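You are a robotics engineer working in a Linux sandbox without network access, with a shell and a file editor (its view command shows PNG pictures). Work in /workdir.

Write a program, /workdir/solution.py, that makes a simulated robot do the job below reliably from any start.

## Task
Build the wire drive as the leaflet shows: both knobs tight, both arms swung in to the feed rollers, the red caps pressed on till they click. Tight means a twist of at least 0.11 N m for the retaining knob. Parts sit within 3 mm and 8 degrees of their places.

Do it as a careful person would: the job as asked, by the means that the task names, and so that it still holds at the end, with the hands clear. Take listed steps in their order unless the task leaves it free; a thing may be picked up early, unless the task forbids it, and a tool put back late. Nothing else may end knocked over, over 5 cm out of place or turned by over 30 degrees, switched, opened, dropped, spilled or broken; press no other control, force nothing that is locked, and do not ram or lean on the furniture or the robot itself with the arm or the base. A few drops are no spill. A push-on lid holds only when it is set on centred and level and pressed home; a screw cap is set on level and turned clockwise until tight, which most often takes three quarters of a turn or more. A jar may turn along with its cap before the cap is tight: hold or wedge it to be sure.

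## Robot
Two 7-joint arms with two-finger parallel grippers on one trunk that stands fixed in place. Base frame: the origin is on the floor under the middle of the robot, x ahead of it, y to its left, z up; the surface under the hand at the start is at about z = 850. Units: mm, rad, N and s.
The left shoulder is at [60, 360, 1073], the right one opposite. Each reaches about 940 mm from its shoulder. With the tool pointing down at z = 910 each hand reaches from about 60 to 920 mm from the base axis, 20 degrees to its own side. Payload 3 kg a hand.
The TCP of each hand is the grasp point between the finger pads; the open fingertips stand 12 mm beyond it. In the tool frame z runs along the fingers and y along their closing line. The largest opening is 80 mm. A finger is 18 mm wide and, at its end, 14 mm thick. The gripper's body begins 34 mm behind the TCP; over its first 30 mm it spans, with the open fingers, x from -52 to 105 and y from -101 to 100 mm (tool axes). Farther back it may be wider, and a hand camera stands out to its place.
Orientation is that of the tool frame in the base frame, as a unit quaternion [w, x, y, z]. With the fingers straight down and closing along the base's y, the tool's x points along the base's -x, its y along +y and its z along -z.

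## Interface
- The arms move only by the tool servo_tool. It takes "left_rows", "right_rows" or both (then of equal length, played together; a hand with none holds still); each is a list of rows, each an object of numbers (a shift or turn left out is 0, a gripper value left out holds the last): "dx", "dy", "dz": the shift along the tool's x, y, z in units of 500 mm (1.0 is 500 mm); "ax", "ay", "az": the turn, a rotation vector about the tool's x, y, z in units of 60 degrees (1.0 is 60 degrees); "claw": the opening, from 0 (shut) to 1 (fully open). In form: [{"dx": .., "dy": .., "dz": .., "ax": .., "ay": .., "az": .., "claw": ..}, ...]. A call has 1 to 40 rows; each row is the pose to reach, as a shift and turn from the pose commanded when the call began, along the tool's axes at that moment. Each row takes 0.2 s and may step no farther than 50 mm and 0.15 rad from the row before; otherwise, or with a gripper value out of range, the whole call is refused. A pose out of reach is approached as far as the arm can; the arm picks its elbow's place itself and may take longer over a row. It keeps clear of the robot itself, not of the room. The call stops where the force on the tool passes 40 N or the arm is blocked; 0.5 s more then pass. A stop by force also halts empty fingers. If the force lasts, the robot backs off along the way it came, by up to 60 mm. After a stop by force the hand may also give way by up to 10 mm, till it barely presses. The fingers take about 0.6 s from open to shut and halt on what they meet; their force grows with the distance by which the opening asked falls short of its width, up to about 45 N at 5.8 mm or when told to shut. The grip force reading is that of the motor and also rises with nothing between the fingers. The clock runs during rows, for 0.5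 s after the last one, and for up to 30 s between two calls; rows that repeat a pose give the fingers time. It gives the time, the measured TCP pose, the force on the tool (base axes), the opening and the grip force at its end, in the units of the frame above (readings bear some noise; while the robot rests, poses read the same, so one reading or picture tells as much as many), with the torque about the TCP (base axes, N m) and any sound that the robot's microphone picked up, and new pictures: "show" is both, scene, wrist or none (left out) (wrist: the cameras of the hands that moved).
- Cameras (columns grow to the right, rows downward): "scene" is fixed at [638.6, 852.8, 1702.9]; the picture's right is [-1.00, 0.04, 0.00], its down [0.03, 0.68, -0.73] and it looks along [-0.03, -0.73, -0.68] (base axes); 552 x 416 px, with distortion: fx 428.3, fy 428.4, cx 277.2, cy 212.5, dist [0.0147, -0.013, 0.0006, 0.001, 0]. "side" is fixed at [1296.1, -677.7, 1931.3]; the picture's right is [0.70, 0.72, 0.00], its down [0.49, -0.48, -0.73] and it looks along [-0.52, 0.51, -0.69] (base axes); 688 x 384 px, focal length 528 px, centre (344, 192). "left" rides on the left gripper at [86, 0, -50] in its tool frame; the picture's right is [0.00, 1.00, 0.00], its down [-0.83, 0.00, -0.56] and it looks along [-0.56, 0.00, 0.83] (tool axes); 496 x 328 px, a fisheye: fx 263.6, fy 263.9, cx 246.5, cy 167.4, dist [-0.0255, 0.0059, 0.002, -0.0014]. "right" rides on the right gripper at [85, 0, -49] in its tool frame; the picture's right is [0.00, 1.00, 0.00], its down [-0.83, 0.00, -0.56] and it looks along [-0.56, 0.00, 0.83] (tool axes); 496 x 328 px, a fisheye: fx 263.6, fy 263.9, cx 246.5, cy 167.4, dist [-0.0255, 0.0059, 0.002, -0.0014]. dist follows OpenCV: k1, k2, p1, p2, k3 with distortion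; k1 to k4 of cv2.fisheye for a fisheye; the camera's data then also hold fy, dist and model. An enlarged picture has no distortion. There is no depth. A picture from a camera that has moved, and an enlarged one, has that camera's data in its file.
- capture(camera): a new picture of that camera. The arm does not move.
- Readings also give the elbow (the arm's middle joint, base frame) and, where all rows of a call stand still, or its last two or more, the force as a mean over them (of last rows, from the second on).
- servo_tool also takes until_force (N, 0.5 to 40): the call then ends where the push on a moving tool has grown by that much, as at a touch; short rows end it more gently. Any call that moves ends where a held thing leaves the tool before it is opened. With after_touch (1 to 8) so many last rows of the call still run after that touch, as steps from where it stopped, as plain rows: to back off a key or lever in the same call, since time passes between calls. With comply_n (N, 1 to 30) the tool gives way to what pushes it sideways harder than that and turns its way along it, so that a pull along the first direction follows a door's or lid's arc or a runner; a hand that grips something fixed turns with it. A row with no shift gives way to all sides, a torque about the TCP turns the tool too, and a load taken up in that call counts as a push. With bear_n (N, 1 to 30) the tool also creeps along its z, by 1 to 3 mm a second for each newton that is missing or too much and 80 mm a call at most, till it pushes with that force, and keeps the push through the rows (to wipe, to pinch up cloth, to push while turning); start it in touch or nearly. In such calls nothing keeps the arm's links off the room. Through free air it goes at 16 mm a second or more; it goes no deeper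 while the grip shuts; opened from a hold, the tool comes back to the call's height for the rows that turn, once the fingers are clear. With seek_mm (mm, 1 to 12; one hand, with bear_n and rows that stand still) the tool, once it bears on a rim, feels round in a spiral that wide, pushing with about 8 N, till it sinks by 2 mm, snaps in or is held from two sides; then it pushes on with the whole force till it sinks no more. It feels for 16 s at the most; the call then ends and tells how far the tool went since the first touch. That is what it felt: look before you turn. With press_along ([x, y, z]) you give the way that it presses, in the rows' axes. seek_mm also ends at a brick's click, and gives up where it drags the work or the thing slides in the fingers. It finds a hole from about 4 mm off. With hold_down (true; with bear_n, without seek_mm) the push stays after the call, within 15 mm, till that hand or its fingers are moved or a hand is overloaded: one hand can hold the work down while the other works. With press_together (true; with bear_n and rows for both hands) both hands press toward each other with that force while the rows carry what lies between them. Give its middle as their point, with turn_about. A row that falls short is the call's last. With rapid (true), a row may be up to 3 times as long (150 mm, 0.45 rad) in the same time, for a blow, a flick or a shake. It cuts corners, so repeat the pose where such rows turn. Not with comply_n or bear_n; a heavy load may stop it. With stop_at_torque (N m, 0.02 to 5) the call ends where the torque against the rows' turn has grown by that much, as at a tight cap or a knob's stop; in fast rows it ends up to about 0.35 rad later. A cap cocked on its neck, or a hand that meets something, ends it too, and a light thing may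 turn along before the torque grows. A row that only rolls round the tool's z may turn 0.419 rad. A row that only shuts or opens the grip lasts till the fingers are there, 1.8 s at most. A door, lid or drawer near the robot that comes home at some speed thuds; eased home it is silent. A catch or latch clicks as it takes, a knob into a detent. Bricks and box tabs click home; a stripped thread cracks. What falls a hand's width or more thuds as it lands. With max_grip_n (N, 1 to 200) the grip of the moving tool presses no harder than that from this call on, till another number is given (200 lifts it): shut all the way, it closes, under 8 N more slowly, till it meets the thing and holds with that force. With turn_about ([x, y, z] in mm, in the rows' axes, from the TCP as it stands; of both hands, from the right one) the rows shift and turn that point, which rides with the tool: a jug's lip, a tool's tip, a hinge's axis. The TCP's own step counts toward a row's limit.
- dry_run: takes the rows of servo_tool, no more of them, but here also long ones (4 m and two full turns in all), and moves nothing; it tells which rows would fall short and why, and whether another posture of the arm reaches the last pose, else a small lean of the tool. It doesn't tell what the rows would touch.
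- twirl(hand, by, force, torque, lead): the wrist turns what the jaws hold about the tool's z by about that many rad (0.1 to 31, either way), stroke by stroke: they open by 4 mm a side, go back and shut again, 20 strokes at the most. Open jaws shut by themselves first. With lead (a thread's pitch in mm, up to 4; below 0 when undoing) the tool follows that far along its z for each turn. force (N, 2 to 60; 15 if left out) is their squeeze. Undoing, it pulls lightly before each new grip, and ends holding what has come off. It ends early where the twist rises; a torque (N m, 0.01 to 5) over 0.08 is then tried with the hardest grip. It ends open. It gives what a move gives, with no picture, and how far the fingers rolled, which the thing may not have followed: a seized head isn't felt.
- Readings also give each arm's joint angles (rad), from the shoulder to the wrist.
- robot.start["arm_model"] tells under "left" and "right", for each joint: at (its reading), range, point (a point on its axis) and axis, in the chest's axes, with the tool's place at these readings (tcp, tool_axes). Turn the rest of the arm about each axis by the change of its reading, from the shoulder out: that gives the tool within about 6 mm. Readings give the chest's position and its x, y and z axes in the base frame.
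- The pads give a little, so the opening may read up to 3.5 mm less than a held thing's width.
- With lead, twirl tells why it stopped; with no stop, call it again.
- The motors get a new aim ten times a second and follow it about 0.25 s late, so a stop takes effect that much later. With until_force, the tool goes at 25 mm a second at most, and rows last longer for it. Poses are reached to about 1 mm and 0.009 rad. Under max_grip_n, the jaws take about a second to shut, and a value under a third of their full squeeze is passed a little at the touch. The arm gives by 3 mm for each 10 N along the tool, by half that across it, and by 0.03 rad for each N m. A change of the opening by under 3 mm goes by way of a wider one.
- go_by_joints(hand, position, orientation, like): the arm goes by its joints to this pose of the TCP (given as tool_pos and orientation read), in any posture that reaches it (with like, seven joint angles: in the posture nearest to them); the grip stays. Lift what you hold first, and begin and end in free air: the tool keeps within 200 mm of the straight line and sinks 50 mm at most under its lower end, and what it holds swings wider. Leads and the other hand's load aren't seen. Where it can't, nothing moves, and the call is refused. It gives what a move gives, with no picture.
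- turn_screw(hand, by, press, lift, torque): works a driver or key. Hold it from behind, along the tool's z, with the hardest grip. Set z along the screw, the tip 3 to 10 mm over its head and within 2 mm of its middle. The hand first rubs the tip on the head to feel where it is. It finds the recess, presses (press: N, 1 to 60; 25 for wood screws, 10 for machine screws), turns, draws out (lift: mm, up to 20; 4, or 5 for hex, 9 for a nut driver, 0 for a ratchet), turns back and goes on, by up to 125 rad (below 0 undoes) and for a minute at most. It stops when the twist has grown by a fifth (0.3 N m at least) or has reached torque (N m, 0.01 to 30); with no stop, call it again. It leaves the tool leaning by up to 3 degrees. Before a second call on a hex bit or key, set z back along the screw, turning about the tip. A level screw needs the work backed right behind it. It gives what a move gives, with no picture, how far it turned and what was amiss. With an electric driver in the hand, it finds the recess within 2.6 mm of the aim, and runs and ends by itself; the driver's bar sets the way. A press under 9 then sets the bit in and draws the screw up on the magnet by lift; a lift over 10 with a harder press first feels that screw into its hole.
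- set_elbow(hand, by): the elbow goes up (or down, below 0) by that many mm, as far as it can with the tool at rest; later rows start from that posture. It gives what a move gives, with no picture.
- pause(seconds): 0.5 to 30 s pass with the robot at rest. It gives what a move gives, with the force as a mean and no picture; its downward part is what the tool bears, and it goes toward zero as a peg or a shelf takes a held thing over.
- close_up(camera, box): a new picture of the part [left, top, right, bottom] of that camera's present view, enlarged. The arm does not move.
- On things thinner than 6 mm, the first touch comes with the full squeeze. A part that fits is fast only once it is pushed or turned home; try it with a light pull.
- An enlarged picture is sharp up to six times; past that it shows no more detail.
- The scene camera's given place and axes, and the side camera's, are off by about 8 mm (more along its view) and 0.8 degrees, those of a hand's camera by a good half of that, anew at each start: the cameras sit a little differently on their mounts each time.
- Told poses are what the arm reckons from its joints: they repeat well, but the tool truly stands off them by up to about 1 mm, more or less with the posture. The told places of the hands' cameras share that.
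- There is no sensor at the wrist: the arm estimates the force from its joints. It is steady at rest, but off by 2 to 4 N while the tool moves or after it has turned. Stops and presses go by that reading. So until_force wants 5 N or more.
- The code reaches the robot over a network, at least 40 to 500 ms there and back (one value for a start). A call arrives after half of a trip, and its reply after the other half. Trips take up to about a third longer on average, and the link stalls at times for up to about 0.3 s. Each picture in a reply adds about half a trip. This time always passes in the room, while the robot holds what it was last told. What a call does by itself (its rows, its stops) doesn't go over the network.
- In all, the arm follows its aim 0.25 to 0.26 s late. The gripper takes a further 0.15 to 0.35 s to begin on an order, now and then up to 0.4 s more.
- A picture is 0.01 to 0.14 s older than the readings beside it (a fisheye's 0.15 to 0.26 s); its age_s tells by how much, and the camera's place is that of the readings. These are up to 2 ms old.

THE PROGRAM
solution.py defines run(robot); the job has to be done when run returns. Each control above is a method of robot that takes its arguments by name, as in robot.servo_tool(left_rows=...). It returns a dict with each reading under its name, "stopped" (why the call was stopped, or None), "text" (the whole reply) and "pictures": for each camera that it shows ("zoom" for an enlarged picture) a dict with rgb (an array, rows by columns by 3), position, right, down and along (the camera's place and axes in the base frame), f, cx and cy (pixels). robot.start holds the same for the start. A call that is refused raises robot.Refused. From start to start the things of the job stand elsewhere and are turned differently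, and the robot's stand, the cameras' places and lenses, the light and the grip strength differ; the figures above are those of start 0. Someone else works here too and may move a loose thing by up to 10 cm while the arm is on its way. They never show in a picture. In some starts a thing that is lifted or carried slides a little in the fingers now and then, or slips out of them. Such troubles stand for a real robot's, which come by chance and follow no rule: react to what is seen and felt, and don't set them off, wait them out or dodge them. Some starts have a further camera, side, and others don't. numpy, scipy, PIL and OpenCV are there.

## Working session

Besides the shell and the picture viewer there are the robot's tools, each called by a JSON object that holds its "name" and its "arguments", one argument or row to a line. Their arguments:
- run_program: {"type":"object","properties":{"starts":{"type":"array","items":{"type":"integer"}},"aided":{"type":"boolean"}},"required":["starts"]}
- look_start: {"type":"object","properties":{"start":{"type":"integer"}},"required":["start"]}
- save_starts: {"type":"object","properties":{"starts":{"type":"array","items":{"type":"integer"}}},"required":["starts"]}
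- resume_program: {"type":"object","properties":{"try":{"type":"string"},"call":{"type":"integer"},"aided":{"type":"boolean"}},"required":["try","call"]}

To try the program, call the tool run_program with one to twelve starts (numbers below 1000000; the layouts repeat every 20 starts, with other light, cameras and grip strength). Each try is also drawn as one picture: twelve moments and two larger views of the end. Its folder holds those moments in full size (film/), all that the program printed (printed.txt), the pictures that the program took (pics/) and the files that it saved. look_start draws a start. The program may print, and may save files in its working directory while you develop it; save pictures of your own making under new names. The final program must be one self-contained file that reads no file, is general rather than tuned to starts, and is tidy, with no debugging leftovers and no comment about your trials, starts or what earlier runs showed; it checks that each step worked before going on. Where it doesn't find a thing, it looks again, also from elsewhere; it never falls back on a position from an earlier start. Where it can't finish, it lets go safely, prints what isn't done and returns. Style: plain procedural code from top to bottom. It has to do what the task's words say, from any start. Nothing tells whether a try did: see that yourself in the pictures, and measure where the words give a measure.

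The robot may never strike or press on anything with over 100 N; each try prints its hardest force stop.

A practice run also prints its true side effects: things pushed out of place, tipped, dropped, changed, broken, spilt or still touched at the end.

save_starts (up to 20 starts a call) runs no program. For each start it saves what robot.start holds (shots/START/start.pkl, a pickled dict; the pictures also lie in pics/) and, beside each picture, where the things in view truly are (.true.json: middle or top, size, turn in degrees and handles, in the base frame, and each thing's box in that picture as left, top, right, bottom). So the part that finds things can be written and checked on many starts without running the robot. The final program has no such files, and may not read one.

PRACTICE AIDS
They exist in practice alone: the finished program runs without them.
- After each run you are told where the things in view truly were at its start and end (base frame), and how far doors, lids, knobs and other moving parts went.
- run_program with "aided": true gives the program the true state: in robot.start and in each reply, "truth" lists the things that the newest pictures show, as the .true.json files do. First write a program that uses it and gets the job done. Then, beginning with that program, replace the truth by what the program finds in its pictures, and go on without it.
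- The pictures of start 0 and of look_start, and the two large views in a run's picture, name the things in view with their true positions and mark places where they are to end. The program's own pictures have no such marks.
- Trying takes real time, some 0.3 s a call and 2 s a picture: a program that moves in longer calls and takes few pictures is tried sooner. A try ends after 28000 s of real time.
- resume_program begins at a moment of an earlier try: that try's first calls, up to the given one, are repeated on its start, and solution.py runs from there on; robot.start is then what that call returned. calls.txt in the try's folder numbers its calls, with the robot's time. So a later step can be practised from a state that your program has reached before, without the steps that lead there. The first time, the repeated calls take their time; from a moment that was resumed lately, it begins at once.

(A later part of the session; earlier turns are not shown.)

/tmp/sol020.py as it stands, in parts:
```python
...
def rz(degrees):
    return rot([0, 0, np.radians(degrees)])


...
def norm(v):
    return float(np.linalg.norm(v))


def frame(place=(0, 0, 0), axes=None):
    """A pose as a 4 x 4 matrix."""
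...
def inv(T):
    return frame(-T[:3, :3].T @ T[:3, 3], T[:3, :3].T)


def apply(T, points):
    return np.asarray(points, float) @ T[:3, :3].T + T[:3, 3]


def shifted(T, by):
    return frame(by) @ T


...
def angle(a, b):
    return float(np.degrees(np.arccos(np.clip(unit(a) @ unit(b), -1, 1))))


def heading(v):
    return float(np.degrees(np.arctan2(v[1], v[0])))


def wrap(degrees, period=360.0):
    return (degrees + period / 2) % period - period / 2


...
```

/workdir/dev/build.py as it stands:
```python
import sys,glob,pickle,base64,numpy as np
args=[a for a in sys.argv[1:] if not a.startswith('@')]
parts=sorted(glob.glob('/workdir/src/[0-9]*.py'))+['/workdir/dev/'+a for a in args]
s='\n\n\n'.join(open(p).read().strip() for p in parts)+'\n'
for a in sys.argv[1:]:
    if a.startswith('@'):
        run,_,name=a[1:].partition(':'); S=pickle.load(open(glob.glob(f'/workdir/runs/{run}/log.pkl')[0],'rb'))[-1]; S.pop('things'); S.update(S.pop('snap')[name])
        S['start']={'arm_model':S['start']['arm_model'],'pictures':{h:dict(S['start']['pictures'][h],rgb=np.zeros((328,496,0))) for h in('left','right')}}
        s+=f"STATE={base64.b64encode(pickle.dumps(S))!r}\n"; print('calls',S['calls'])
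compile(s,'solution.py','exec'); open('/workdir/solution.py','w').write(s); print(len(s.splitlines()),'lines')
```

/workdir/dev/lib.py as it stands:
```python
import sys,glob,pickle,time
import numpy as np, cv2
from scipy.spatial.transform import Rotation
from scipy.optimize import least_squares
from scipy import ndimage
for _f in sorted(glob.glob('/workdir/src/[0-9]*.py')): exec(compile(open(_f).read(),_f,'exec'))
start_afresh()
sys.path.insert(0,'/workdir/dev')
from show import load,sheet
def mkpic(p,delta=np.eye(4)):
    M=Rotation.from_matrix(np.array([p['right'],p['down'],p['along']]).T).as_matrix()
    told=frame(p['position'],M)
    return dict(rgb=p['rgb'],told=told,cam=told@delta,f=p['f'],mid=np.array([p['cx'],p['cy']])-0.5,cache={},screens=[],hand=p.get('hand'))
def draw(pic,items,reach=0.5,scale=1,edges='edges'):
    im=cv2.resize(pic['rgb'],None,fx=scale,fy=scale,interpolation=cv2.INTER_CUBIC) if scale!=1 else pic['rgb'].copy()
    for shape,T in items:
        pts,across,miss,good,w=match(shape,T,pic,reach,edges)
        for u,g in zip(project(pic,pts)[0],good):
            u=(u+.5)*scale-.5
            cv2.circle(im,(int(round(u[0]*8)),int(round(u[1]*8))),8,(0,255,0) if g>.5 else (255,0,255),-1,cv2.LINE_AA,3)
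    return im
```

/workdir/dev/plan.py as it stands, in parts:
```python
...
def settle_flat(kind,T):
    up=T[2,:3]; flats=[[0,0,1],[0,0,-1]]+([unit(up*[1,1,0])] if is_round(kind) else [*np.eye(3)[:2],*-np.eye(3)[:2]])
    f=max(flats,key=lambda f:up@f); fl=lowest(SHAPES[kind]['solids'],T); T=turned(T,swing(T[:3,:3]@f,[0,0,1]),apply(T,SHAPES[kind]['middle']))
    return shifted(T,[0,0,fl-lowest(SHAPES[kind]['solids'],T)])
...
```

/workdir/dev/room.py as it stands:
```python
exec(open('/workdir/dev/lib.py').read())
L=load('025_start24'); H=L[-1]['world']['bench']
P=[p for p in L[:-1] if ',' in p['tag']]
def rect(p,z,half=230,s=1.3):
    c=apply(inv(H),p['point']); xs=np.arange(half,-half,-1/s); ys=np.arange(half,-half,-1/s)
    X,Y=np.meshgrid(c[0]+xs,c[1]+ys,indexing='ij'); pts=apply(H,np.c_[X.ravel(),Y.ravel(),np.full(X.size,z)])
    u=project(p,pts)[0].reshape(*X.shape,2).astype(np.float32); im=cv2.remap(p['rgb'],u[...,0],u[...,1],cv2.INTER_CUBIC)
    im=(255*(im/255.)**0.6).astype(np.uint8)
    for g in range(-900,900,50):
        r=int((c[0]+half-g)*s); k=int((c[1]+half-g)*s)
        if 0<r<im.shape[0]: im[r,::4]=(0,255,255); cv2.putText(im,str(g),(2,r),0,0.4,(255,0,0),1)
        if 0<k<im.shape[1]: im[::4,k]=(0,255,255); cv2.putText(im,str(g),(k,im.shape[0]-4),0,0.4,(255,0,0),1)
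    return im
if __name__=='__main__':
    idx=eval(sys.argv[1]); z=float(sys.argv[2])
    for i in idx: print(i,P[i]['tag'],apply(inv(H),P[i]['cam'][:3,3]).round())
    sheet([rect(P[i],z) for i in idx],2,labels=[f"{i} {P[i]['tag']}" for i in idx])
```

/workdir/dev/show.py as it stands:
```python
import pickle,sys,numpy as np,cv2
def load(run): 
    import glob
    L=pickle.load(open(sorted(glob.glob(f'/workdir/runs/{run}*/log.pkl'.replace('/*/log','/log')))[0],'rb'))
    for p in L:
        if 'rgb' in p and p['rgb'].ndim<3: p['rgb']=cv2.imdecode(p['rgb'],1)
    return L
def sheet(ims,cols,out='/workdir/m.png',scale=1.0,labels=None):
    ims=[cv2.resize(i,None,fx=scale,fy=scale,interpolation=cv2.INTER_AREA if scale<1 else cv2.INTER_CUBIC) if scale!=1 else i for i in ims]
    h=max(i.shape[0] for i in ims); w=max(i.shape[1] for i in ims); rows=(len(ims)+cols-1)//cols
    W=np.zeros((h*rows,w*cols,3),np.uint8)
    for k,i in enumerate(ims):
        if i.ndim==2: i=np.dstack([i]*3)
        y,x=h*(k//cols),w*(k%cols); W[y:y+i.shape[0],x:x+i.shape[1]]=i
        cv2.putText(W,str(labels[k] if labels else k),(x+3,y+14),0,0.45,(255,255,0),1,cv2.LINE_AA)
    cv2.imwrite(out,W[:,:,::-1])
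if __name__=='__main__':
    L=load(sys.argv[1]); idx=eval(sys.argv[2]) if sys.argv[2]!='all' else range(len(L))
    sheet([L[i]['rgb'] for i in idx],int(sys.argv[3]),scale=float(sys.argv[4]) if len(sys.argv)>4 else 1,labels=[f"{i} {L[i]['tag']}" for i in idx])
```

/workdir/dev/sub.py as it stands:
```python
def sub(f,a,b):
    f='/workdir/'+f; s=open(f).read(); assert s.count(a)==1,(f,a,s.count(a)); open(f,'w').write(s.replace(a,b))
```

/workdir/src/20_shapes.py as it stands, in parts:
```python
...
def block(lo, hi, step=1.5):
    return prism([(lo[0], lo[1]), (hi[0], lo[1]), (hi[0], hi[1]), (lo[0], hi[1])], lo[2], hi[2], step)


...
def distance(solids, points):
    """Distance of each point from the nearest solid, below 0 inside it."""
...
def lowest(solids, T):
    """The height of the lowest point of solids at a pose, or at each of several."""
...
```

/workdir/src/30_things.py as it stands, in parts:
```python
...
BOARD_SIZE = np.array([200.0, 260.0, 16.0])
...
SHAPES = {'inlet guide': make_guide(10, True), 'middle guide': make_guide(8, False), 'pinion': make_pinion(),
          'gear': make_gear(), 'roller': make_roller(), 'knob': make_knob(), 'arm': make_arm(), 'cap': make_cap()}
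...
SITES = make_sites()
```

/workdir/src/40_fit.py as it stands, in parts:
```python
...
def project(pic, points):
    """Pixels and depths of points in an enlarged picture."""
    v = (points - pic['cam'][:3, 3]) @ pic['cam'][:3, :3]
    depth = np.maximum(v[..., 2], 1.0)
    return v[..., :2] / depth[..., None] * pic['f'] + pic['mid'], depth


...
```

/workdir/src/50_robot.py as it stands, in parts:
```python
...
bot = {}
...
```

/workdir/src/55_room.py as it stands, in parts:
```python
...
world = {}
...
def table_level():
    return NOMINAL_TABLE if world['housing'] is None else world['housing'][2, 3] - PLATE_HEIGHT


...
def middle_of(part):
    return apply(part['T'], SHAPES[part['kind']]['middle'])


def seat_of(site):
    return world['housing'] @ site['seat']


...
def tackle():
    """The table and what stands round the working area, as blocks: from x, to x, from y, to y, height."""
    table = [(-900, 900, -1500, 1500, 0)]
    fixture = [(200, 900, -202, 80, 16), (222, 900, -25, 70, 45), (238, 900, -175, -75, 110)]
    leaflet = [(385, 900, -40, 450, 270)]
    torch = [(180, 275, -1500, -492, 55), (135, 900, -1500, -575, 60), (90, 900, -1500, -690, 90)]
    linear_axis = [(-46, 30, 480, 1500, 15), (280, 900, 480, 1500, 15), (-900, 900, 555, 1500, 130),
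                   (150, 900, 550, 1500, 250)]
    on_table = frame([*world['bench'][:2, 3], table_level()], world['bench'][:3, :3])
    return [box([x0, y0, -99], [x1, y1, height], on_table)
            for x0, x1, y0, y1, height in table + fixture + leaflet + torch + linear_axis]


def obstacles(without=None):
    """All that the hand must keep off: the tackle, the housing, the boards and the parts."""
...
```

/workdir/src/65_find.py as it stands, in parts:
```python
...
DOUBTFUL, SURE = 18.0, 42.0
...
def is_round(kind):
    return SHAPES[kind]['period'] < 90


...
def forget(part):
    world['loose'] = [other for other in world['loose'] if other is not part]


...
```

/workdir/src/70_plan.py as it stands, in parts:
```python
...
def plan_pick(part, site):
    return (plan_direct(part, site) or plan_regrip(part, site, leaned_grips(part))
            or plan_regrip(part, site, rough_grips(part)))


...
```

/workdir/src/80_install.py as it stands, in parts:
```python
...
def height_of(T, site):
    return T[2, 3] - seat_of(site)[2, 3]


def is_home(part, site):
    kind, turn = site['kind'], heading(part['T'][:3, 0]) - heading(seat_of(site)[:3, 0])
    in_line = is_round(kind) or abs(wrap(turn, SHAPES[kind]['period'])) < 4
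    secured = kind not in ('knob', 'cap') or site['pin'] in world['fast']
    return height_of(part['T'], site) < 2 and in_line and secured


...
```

```bash
cd /workdir && export OMP_NUM_THREADS=1 OPENBLAS_NUM_THREADS=1; python3 - <<'E'
exec(open('/workdir/dev/lib.py').read())
L=load('030_start145/'); world.update(L[-1]['world'])
def wire(p):
    im=(255*(p['rgb']/255.)**0.6).astype(np.uint8).copy(); B=frame([*world['bench'][:2,3],table_level()],world['bench'][:3,:3])
    for x0,x1,y0,y1,h in (-46,30,480,560,15),(-250,140,555,600,130):
        for r in block([x0,y0,0],[x1,y1,h],3.0):
            u=project(p,apply(B,r[:3]))[0]
            if np.abs(u).max()<3000: cv2.circle(im,(int(u[0]),int(u[1])),1,(0,255,255),-1)
    return cv2.resize(im,(700,700),interpolation=cv2.INTER_AREA)
idx=[77,83,78,79]
for i in idx: print(i,L[i]['tag'],apply(inv(world['bench']),L[i]['cam'][:3,3]).round())
sheet([wire(L[i]) for i in idx],2,labels=[str(i) for i in idx])
L=load('025_start24'); H=L[-1]['world']['bench']
for i,p in enumerate([p for p in L[:-1] if ',' in p['tag']]): print(i,p['tag'],apply(inv(H),p['cam'][:3,3]).round(),apply(inv(H),p['point']).round())
E
```

```text
77 look_around [-151.  411.  261.]
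83 look_around [-149.  392.  259.]
78 inspect [-91. 557. 138.]
79 inspect [-90. 557. 138.]
0 -260,560 [-352.  463.  327.] [-260.  560.  -50.]
1 -130,560 [-239.  484.  327.] [-130.  560.  -50.]
2 0,560 [-119.  500.  328.] [  0. 560. -50.]
3 130,540 [  5. 494. 327.] [130. 540. -50.]
4 220,400 [ 87. 383. 327.] [220. 400. -50.]
5 220,200 [ 87. 219. 328.] [220. 200. -50.]
6 -280,300 [-413.  303.  327.] [-280.  300.  -50.]
7 -280,50 [-367.  150.  327.] [-280.   50.  -50.]
8 -260,-560 [-377. -497.  327.] [-260. -560.  -50.]
9 -100,-560 [-226. -520.  328.] [-100. -560.  -50.]
10 60,-560 [ -69. -531.  327.] [  60. -560.  -50.]
11 200,-450 [  68. -447.  328.] [ 200. -450.  -50.]
12 230,-250 [ 102. -282.  327.] [ 230. -250.  -50.]
13 230,-50 [  30. -155.  281.] [230. -50. -50.]
14 -280,-300 [-394. -365.  327.] [-280. -300.  -50.]
```

View /workdir/m.png

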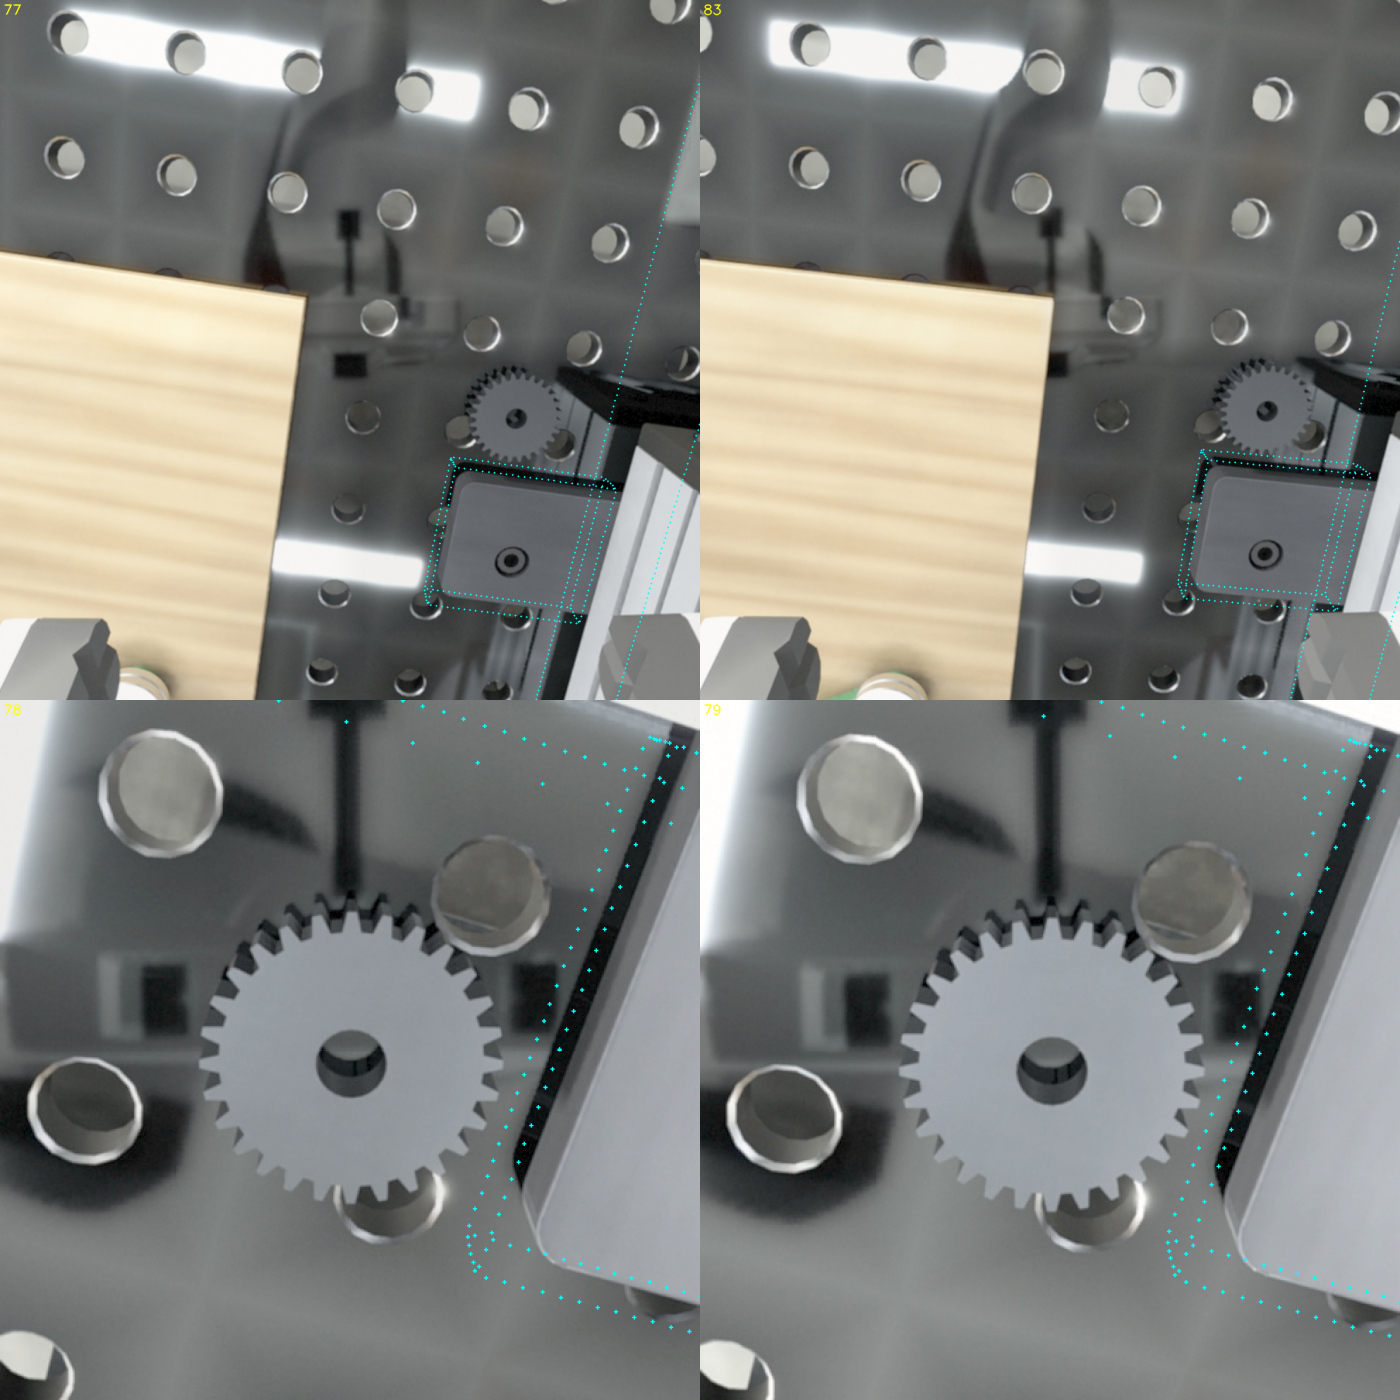

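```bash
cd /workdir && export OMP_NUM_THREADS=1 OPENBLAS_NUM_THREADS=1; python3 - <<'E'
exec(open('/workdir/dev/room.py').read().split("if __name__")[0])
B=shifted(H,[0,0,-50])
def wire(p,blocks):
    im=(255*(p['rgb']/255.)**0.6).astype(np.uint8).copy(); s=750/im.shape[0]; im=cv2.resize(im,(750,750))
    for x0,x1,y0,y1,h in blocks:
        for r in block([x0,y0,0],[x1,y1,h],4.0):
            u=(project(p,apply(B,r[:3]))[0]+.5)*s
            if np.abs(u).max()<3000: cv2.circle(im,(int(u[0]),int(u[1])),1,(0,255,255),-1)
    return im
bl=[(-40,24,486,560,13),(-80,300,570,670,95),(-330,-185,570,760,70)]
sheet([wire(P[i],bl) for i in (0,1,2,3)],2,labels=[str(i) for i in (0,1,2,3)])
E
```

```text
(no output)
```

View /workdir/m.png

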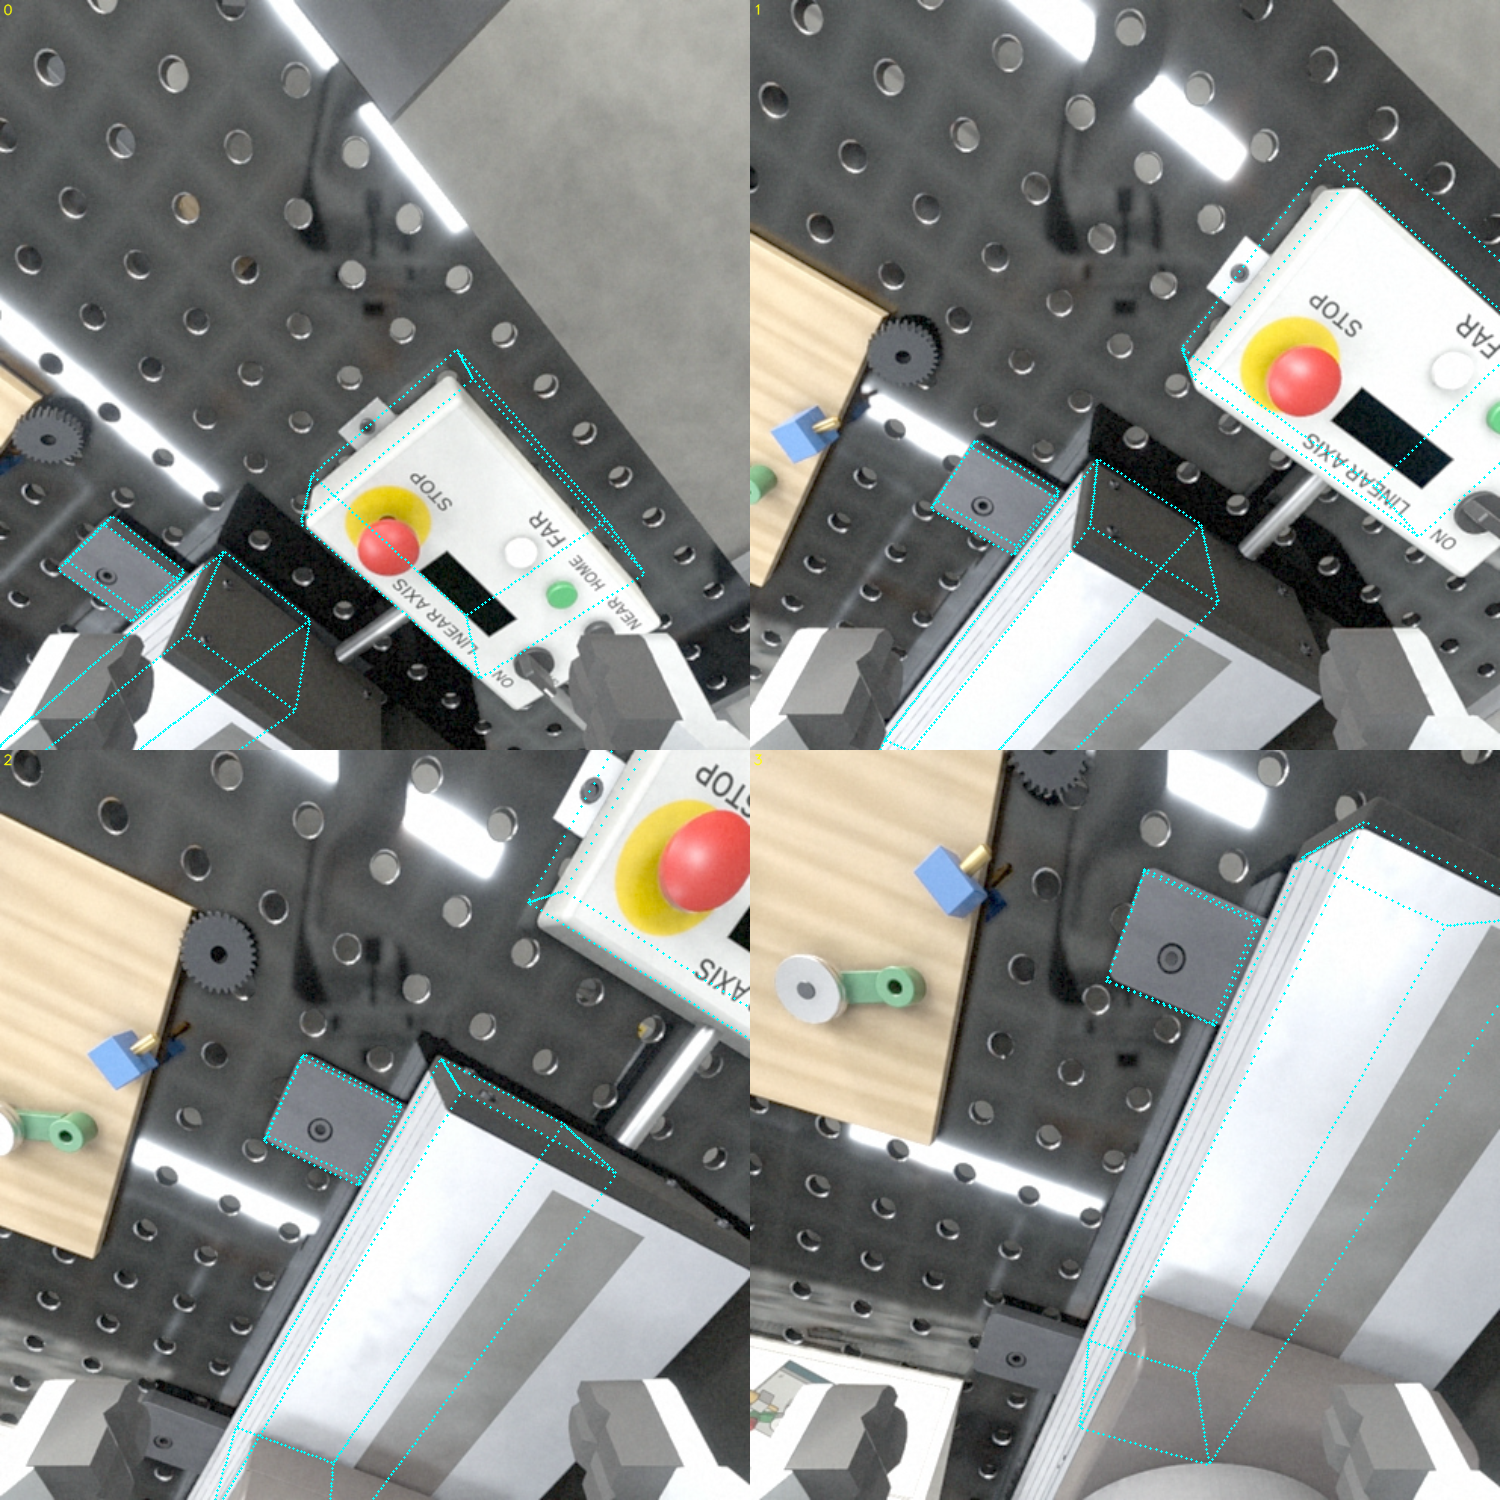

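```bash
cd /workdir && export OMP_NUM_THREADS=1 OPENBLAS_NUM_THREADS=1; python3 - <<'E'
exec(open('dev/sub.py').read())
sub('src/55_room.py',"""    linear_axis = [(-46, 30, 480, 1500, 15), (280, 900, 480, 1500, 15), (-900, 900, 555, 1500, 130),
                   (150, 900, 550, 1500, 250)]
""","""    linear_axis = [(-43, 27, 483, 1500, 15), (280, 900, 480, 1500, 15), (-90, 900, 563, 1500, 105),
                   (150, 900, 550, 1500, 250)]
    controls = [(-900, -172, 557, 1500, 115), (-172, -90, 660, 1500, 115)]
""")
sub('src/55_room.py',"torch + linear_axis]","torch + linear_axis + controls]")
E
cat > dev/plan5.py <<'E'
# the target part is moved by up to 10 cm among the others: is there a grip?
exec(open('/workdir/dev/plan.py').read().split('def one')[0])
import copy
def one(job):
    run,seed=job; rng=np.random.default_rng(seed); E=load(run+'/')[-1]; out=''; n_ok=0; bad=[]
    class R: start=E['start']
    for _ in range(int(sys.argv[1])):
        site=SITES[rng.integers(len(E['snap']))]; kind=site['kind']; S=copy.deepcopy(E['snap'][site['name']]); sh=SHAPES[kind]
        bot.update(robot=R,reading=dict(S['reading'])); world.update(S['world']); world.update(held=None,failed=[])
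        world['loose']=[p for p in world['loose'] if p['merit']>SURE]; mine=[p for p in world['loose'] if p['kind']==kind]
        if not mine: continue
        old=mine[rng.integers(len(mine))]; forget(old); T0=settle_flat(kind,old['T'])
        for _ in range(200):
            T=shifted(T0,rz(rng.uniform(0,360))[:,0]*rng.uniform(50,100))
            inside=max((BOARD_SIZE[:2]/2-np.abs(apply(inv(B),apply(T,sh['middle']))[:2])).min() for B in world['boards'])
            T=shifted(T,[0,0,table_level()+16*(inside>0)-lowest(sh['solids'],T)])
            if distance(obstacles(),apply(shifted(T,[0,0,4]),sh['edges'][:,:3])).min()>2 and (inside>10 or inside<0): break
        else: continue
        part=dict(kind=kind,T=T,merit=99); world['loose'].append(part); t0=time.time()
        if plan_pick(part,site): n_ok+=1; continue
        nb=min([norm(middle_of(p)-middle_of(part)) for p in world['loose'] if p is not part]+[999])
        out+=f"{run} {site['name']:13} at {apply(inv(world['bench']),middle_of(part)).round()} up {T[2,:3].round(1)} neighbour {nb:.0f}\n"; bad.append((run,site['name'],copy.deepcopy(world)))
    return out+f'{run}: {n_ok} ok\n',bad
from multiprocessing import Pool
B=[]
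for o,b in Pool(2).imap(one,[(r,i) for i,r in enumerate(sys.argv[2:])]): print(o,end='',flush=True); B+=b; pickle.dump(B,open('/tmp/nogrip.pkl','wb'))
E
python3 - <<'E'
exec(open('/workdir/dev/lib.py').read())
E=load('030_start145/')[-1]
class R: start=E['start']
bot.update(robot=R,reading=E['reading']); world.update(E['world']); world['failed']=[]
site=SITES[4]; part=max([p for p in world['loose'] if p['kind']=='gear'],key=lambda p:p['merit']); r=plan_pick(part,site)
print(part['T'][:3,3], r and (r[0],heading((part['T']@r[1])[:3,1]),angle((part['T']@r[1])[:3,2],[0,0,-1]),r[2:]))
E
time timeout 520 python3 dev/plan5.py 30 $(cd runs; ls -d 029_* 030_* | grep -v 145) | cut -c1-150
```

```text
[586.80269135 521.93852298 850.27275842] ('left', 132.36107051761863, 7.914348153586585e-05, (41, 55))
029_start122: 29 ok
029_start123: 30 ok
029_start124: 30 ok
029_start127: 27 ok
029_start131: 30 ok
029_start133: 30 ok
029_start136: 30 ok
029_start138: 27 ok
029_start139: 30 ok
030_start141: 29 ok
030_start146: 30 ok
030_start148: 30 ok
030_start149: 27 ok
030_start150: 27 ok
030_start152: 29 ok
030_start154: 30 ok
030_start155: 30 ok
real	3m55.901s
user	7m27.875s
sys	0m1.424s
```

```bash
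cd /workdir && python3 - <<'E'
import re,glob
for f in sorted(glob.glob('runs/029_*/trace.txt')+glob.glob('runs/030_*/trace.txt')):
    k=None; o=[]
    for l in open(f):
        m=re.search(r'== (.*)',l)
        if m: k=m.group(1)
        m=re.search(r'on_pin: share ([\d.]+) at .* height ([-\d.]+) yaw ([-\d.]+)',l)
        if m and 'arm' in k: o.append(f"{k[0]} {float(m.group(3)):6.1f} h{float(m.group(2)):5.2f} s{m.group(1)}")
    print(f[5:17],' | '.join(o))
E
grep -A30 "== second arm" runs/030_start148/trace.txt | grep -E "measure_held|play" | cut -c1-150 | head; cat runs/030_start148/calls.txt | sed -n 597,603p | cut -c1-260
```

```text
029_start122 f -117.5 h-0.77 s0.53 | s  117.8 h 0.70 s0.60 | f -117.2 h-0.67 s0.45 | s  117.8 h-0.51 s0.52
029_start123 f -118.7 h 0.14 s0.60 | s  117.8 h-0.15 s0.51 | f -119.0 h 0.17 s0.51 | s  117.9 h-2.61 s0.47
029_start124 f -118.0 h 0.29 s0.61 | s  117.6 h 0.25 s0.54 | f -117.5 h-0.11 s0.51 | s  118.3 h-1.75 s0.48
029_start127 f -117.5 h 1.07 s0.56 | s  117.4 h 0.01 s0.57 | f -117.2 h 0.98 s0.52 | s  117.0 h-1.81 s0.50
029_start131 f -117.4 h 0.31 s0.58 | s  118.0 h 0.59 s0.55 | f -117.0 h 0.24 s0.52 | s  118.4 h 0.49 s0.49
029_start133 f -118.2 h-0.05 s0.56 | s  117.4 h 0.63 s0.61 | f -118.3 h 0.30 s0.45 | s  117.5 h-1.11 s0.48
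029_start136 f -117.8 h-0.20 s0.59 | s  118.1 h-0.34 s0.58 | f -117.4 h-0.56 s0.57 | s  118.0 h-2.15 s0.49
029_start138 f -117.3 h 0.54 s0.60 | s  117.5 h-0.68 s0.58 | f -116.8 h 0.21 s0.59 | s  118.6 h-1.49 s0.46
029_start139 f -117.9 h 0.10 s0.56 | s  118.0 h-0.92 s0.55 | f -117.5 h 0.28 s0.53 | s  117.5 h-3.97 s0.47
030_start141 f -117.7 h 0.41 s0.58 | s  117.6 h 0.41 s0.59 | f -117.9 h 0.81 s0.56 | s  118.2 h-0.33 s0.53
030_start145 
030_start146 f -117.7 h 1.19 s0.55 | s  117.7 h-0.05 s0.55 | f -117.4 h 1.03 s0.46 | s  117.2 h-1.24 s0.51
030_start148 f -117.8 h 0.04 s0.55 | s  115.0 h-0.15 s0.53 | f -118.1 h-0.01 s0.47 | s  114.8 h-1.85 s0.45
030_start149 f -117.9 h-0.50 s0.61 | s  118.0 h-0.21 s0.58 | f -118.4 h-0.03 s0.53 | s  118.1 h-0.69 s0.50
030_start150 f -117.7 h 0.33 s0.58 | s  118.5 h 0.04 s0.50 | f -117.3 h 0.27 s0.57 | s  118.9 h-2.01 s0.45
030_start152 f -118.1 h-0.16 s0.68 | s  117.4 h 0.11 s0.56 | f -118.2 h 0.55 s0.57 | s  117.4 h 0.40 s0.58
030_start154 f -117.9 h 0.51 s0.58 | s  117.8 h 0.02 s0.58 | f -117.3 h 0.36 s0.55 | s  118.5 h-0.72 s0.50
030_start155 f -117.5 h-0.44 s0.55 | s  117.9 h 0.42 s0.59 | f -118.0 h-0.23 s0.46 | s  117.6 h-1.50 s0.49
[ 559  1212s]       play -> [ 786.1 -214.4  935.4] aim z 936.2 F [-0.1 -1.4 -0.8] part [ 786.23 -214.48  910.9 ] | the held thing left the tool; the c
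[ 586  1260s]    measure_held: share 0.66 P [ 0.14  0.   24.03] axis [-0. -0. -1.]  #157
[ 590  1272s]    measure_held: share 0.59 P [ 0.21  0.02 23.99] axis [-0. -0. -1.]  #158
[ 592  1274s]    measure_held: share 0.59 P [ 0.18  0.01 24.01] axis [-0. -0. -1.]  #159
[ 598  1282s]       play 7 -> [702.1 -15.1 924.1] aim z 918.9 F [ 0.4 -0.4  2.3] part [702.31 -15.03 900.09] | force as was asked; the commanded pose 
[ 623  1323s]    measure_held: share 0.71 P [-1.63 -0.26 15.07] axis [ 0. -0. -1.]  #166
[ 627  1330s]    measure_held: share 0.64 P [-1.38 -0.25 14.9 ] axis [ 0. -0. -1.]  #167
[ 629  1332s]    measure_held: share 0.65 P [-1.42 -0.25 14.93] axis [ 0.  0. -1.]  #168
[ 635  1339s]       play 7 -> [703.9 149.4 937.9] aim z 932.8 F [ 0.3 -0.5  1. ] part [704.67 148.12 922.98] | force as was asked; the commanded pose 
[ 636  1340s]       play 10 -> [703.7 149.  936.7] aim z 929.4 F [ 1.5 -1.2  0.4] part [704.57 147.71 921.78] | force as was asked; the commanded pose
597 1279.0 s servo_tool
598 1282.1 s servo_tool
599 1284.5 s servo_tool
600 1286.4 s servo_tool
601 1288.2 s servo_tool
602 1288.3 s close_up
603 1289.8 s servo_tool
```

```bash
cd /workdir && python3 - <<'E'
exec(open('dev/sub.py').read())
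sub('src/80_install.py',"""    kind, turn = site['kind'], heading(part['T'][:3, 0]) - heading(seat_of(site)[:3, 0])
    in_line = is_round(kind) or abs(wrap(turn, SHAPES[kind]['period'])) < 4
    secured = kind not in ('knob', 'cap') or site['pin'] in world['fast']
    return height_of(part['T'], site) < 2 and in_line and secured
""","""    kind, turn = site['kind'], wrap(heading(part['T'][:3, 0]) - heading(seat_of(site)[:3, 0]))
    in_line = is_round(kind) or abs(wrap(turn, SHAPES[kind]['period'])) < 4
    swung_in = kind != 'arm' or turn * np.sign(site['seat'][1, 3]) < 1
    secured = kind not in ('knob', 'cap') or site['pin'] in world['fast']
    return height_of(part['T'], site) < 2 and in_line and swung_in and secured
""")
E
cp -r src bak/src_1730; python3 dev/build.py hooks.py t_full.py
```

```text
2173 lines
```

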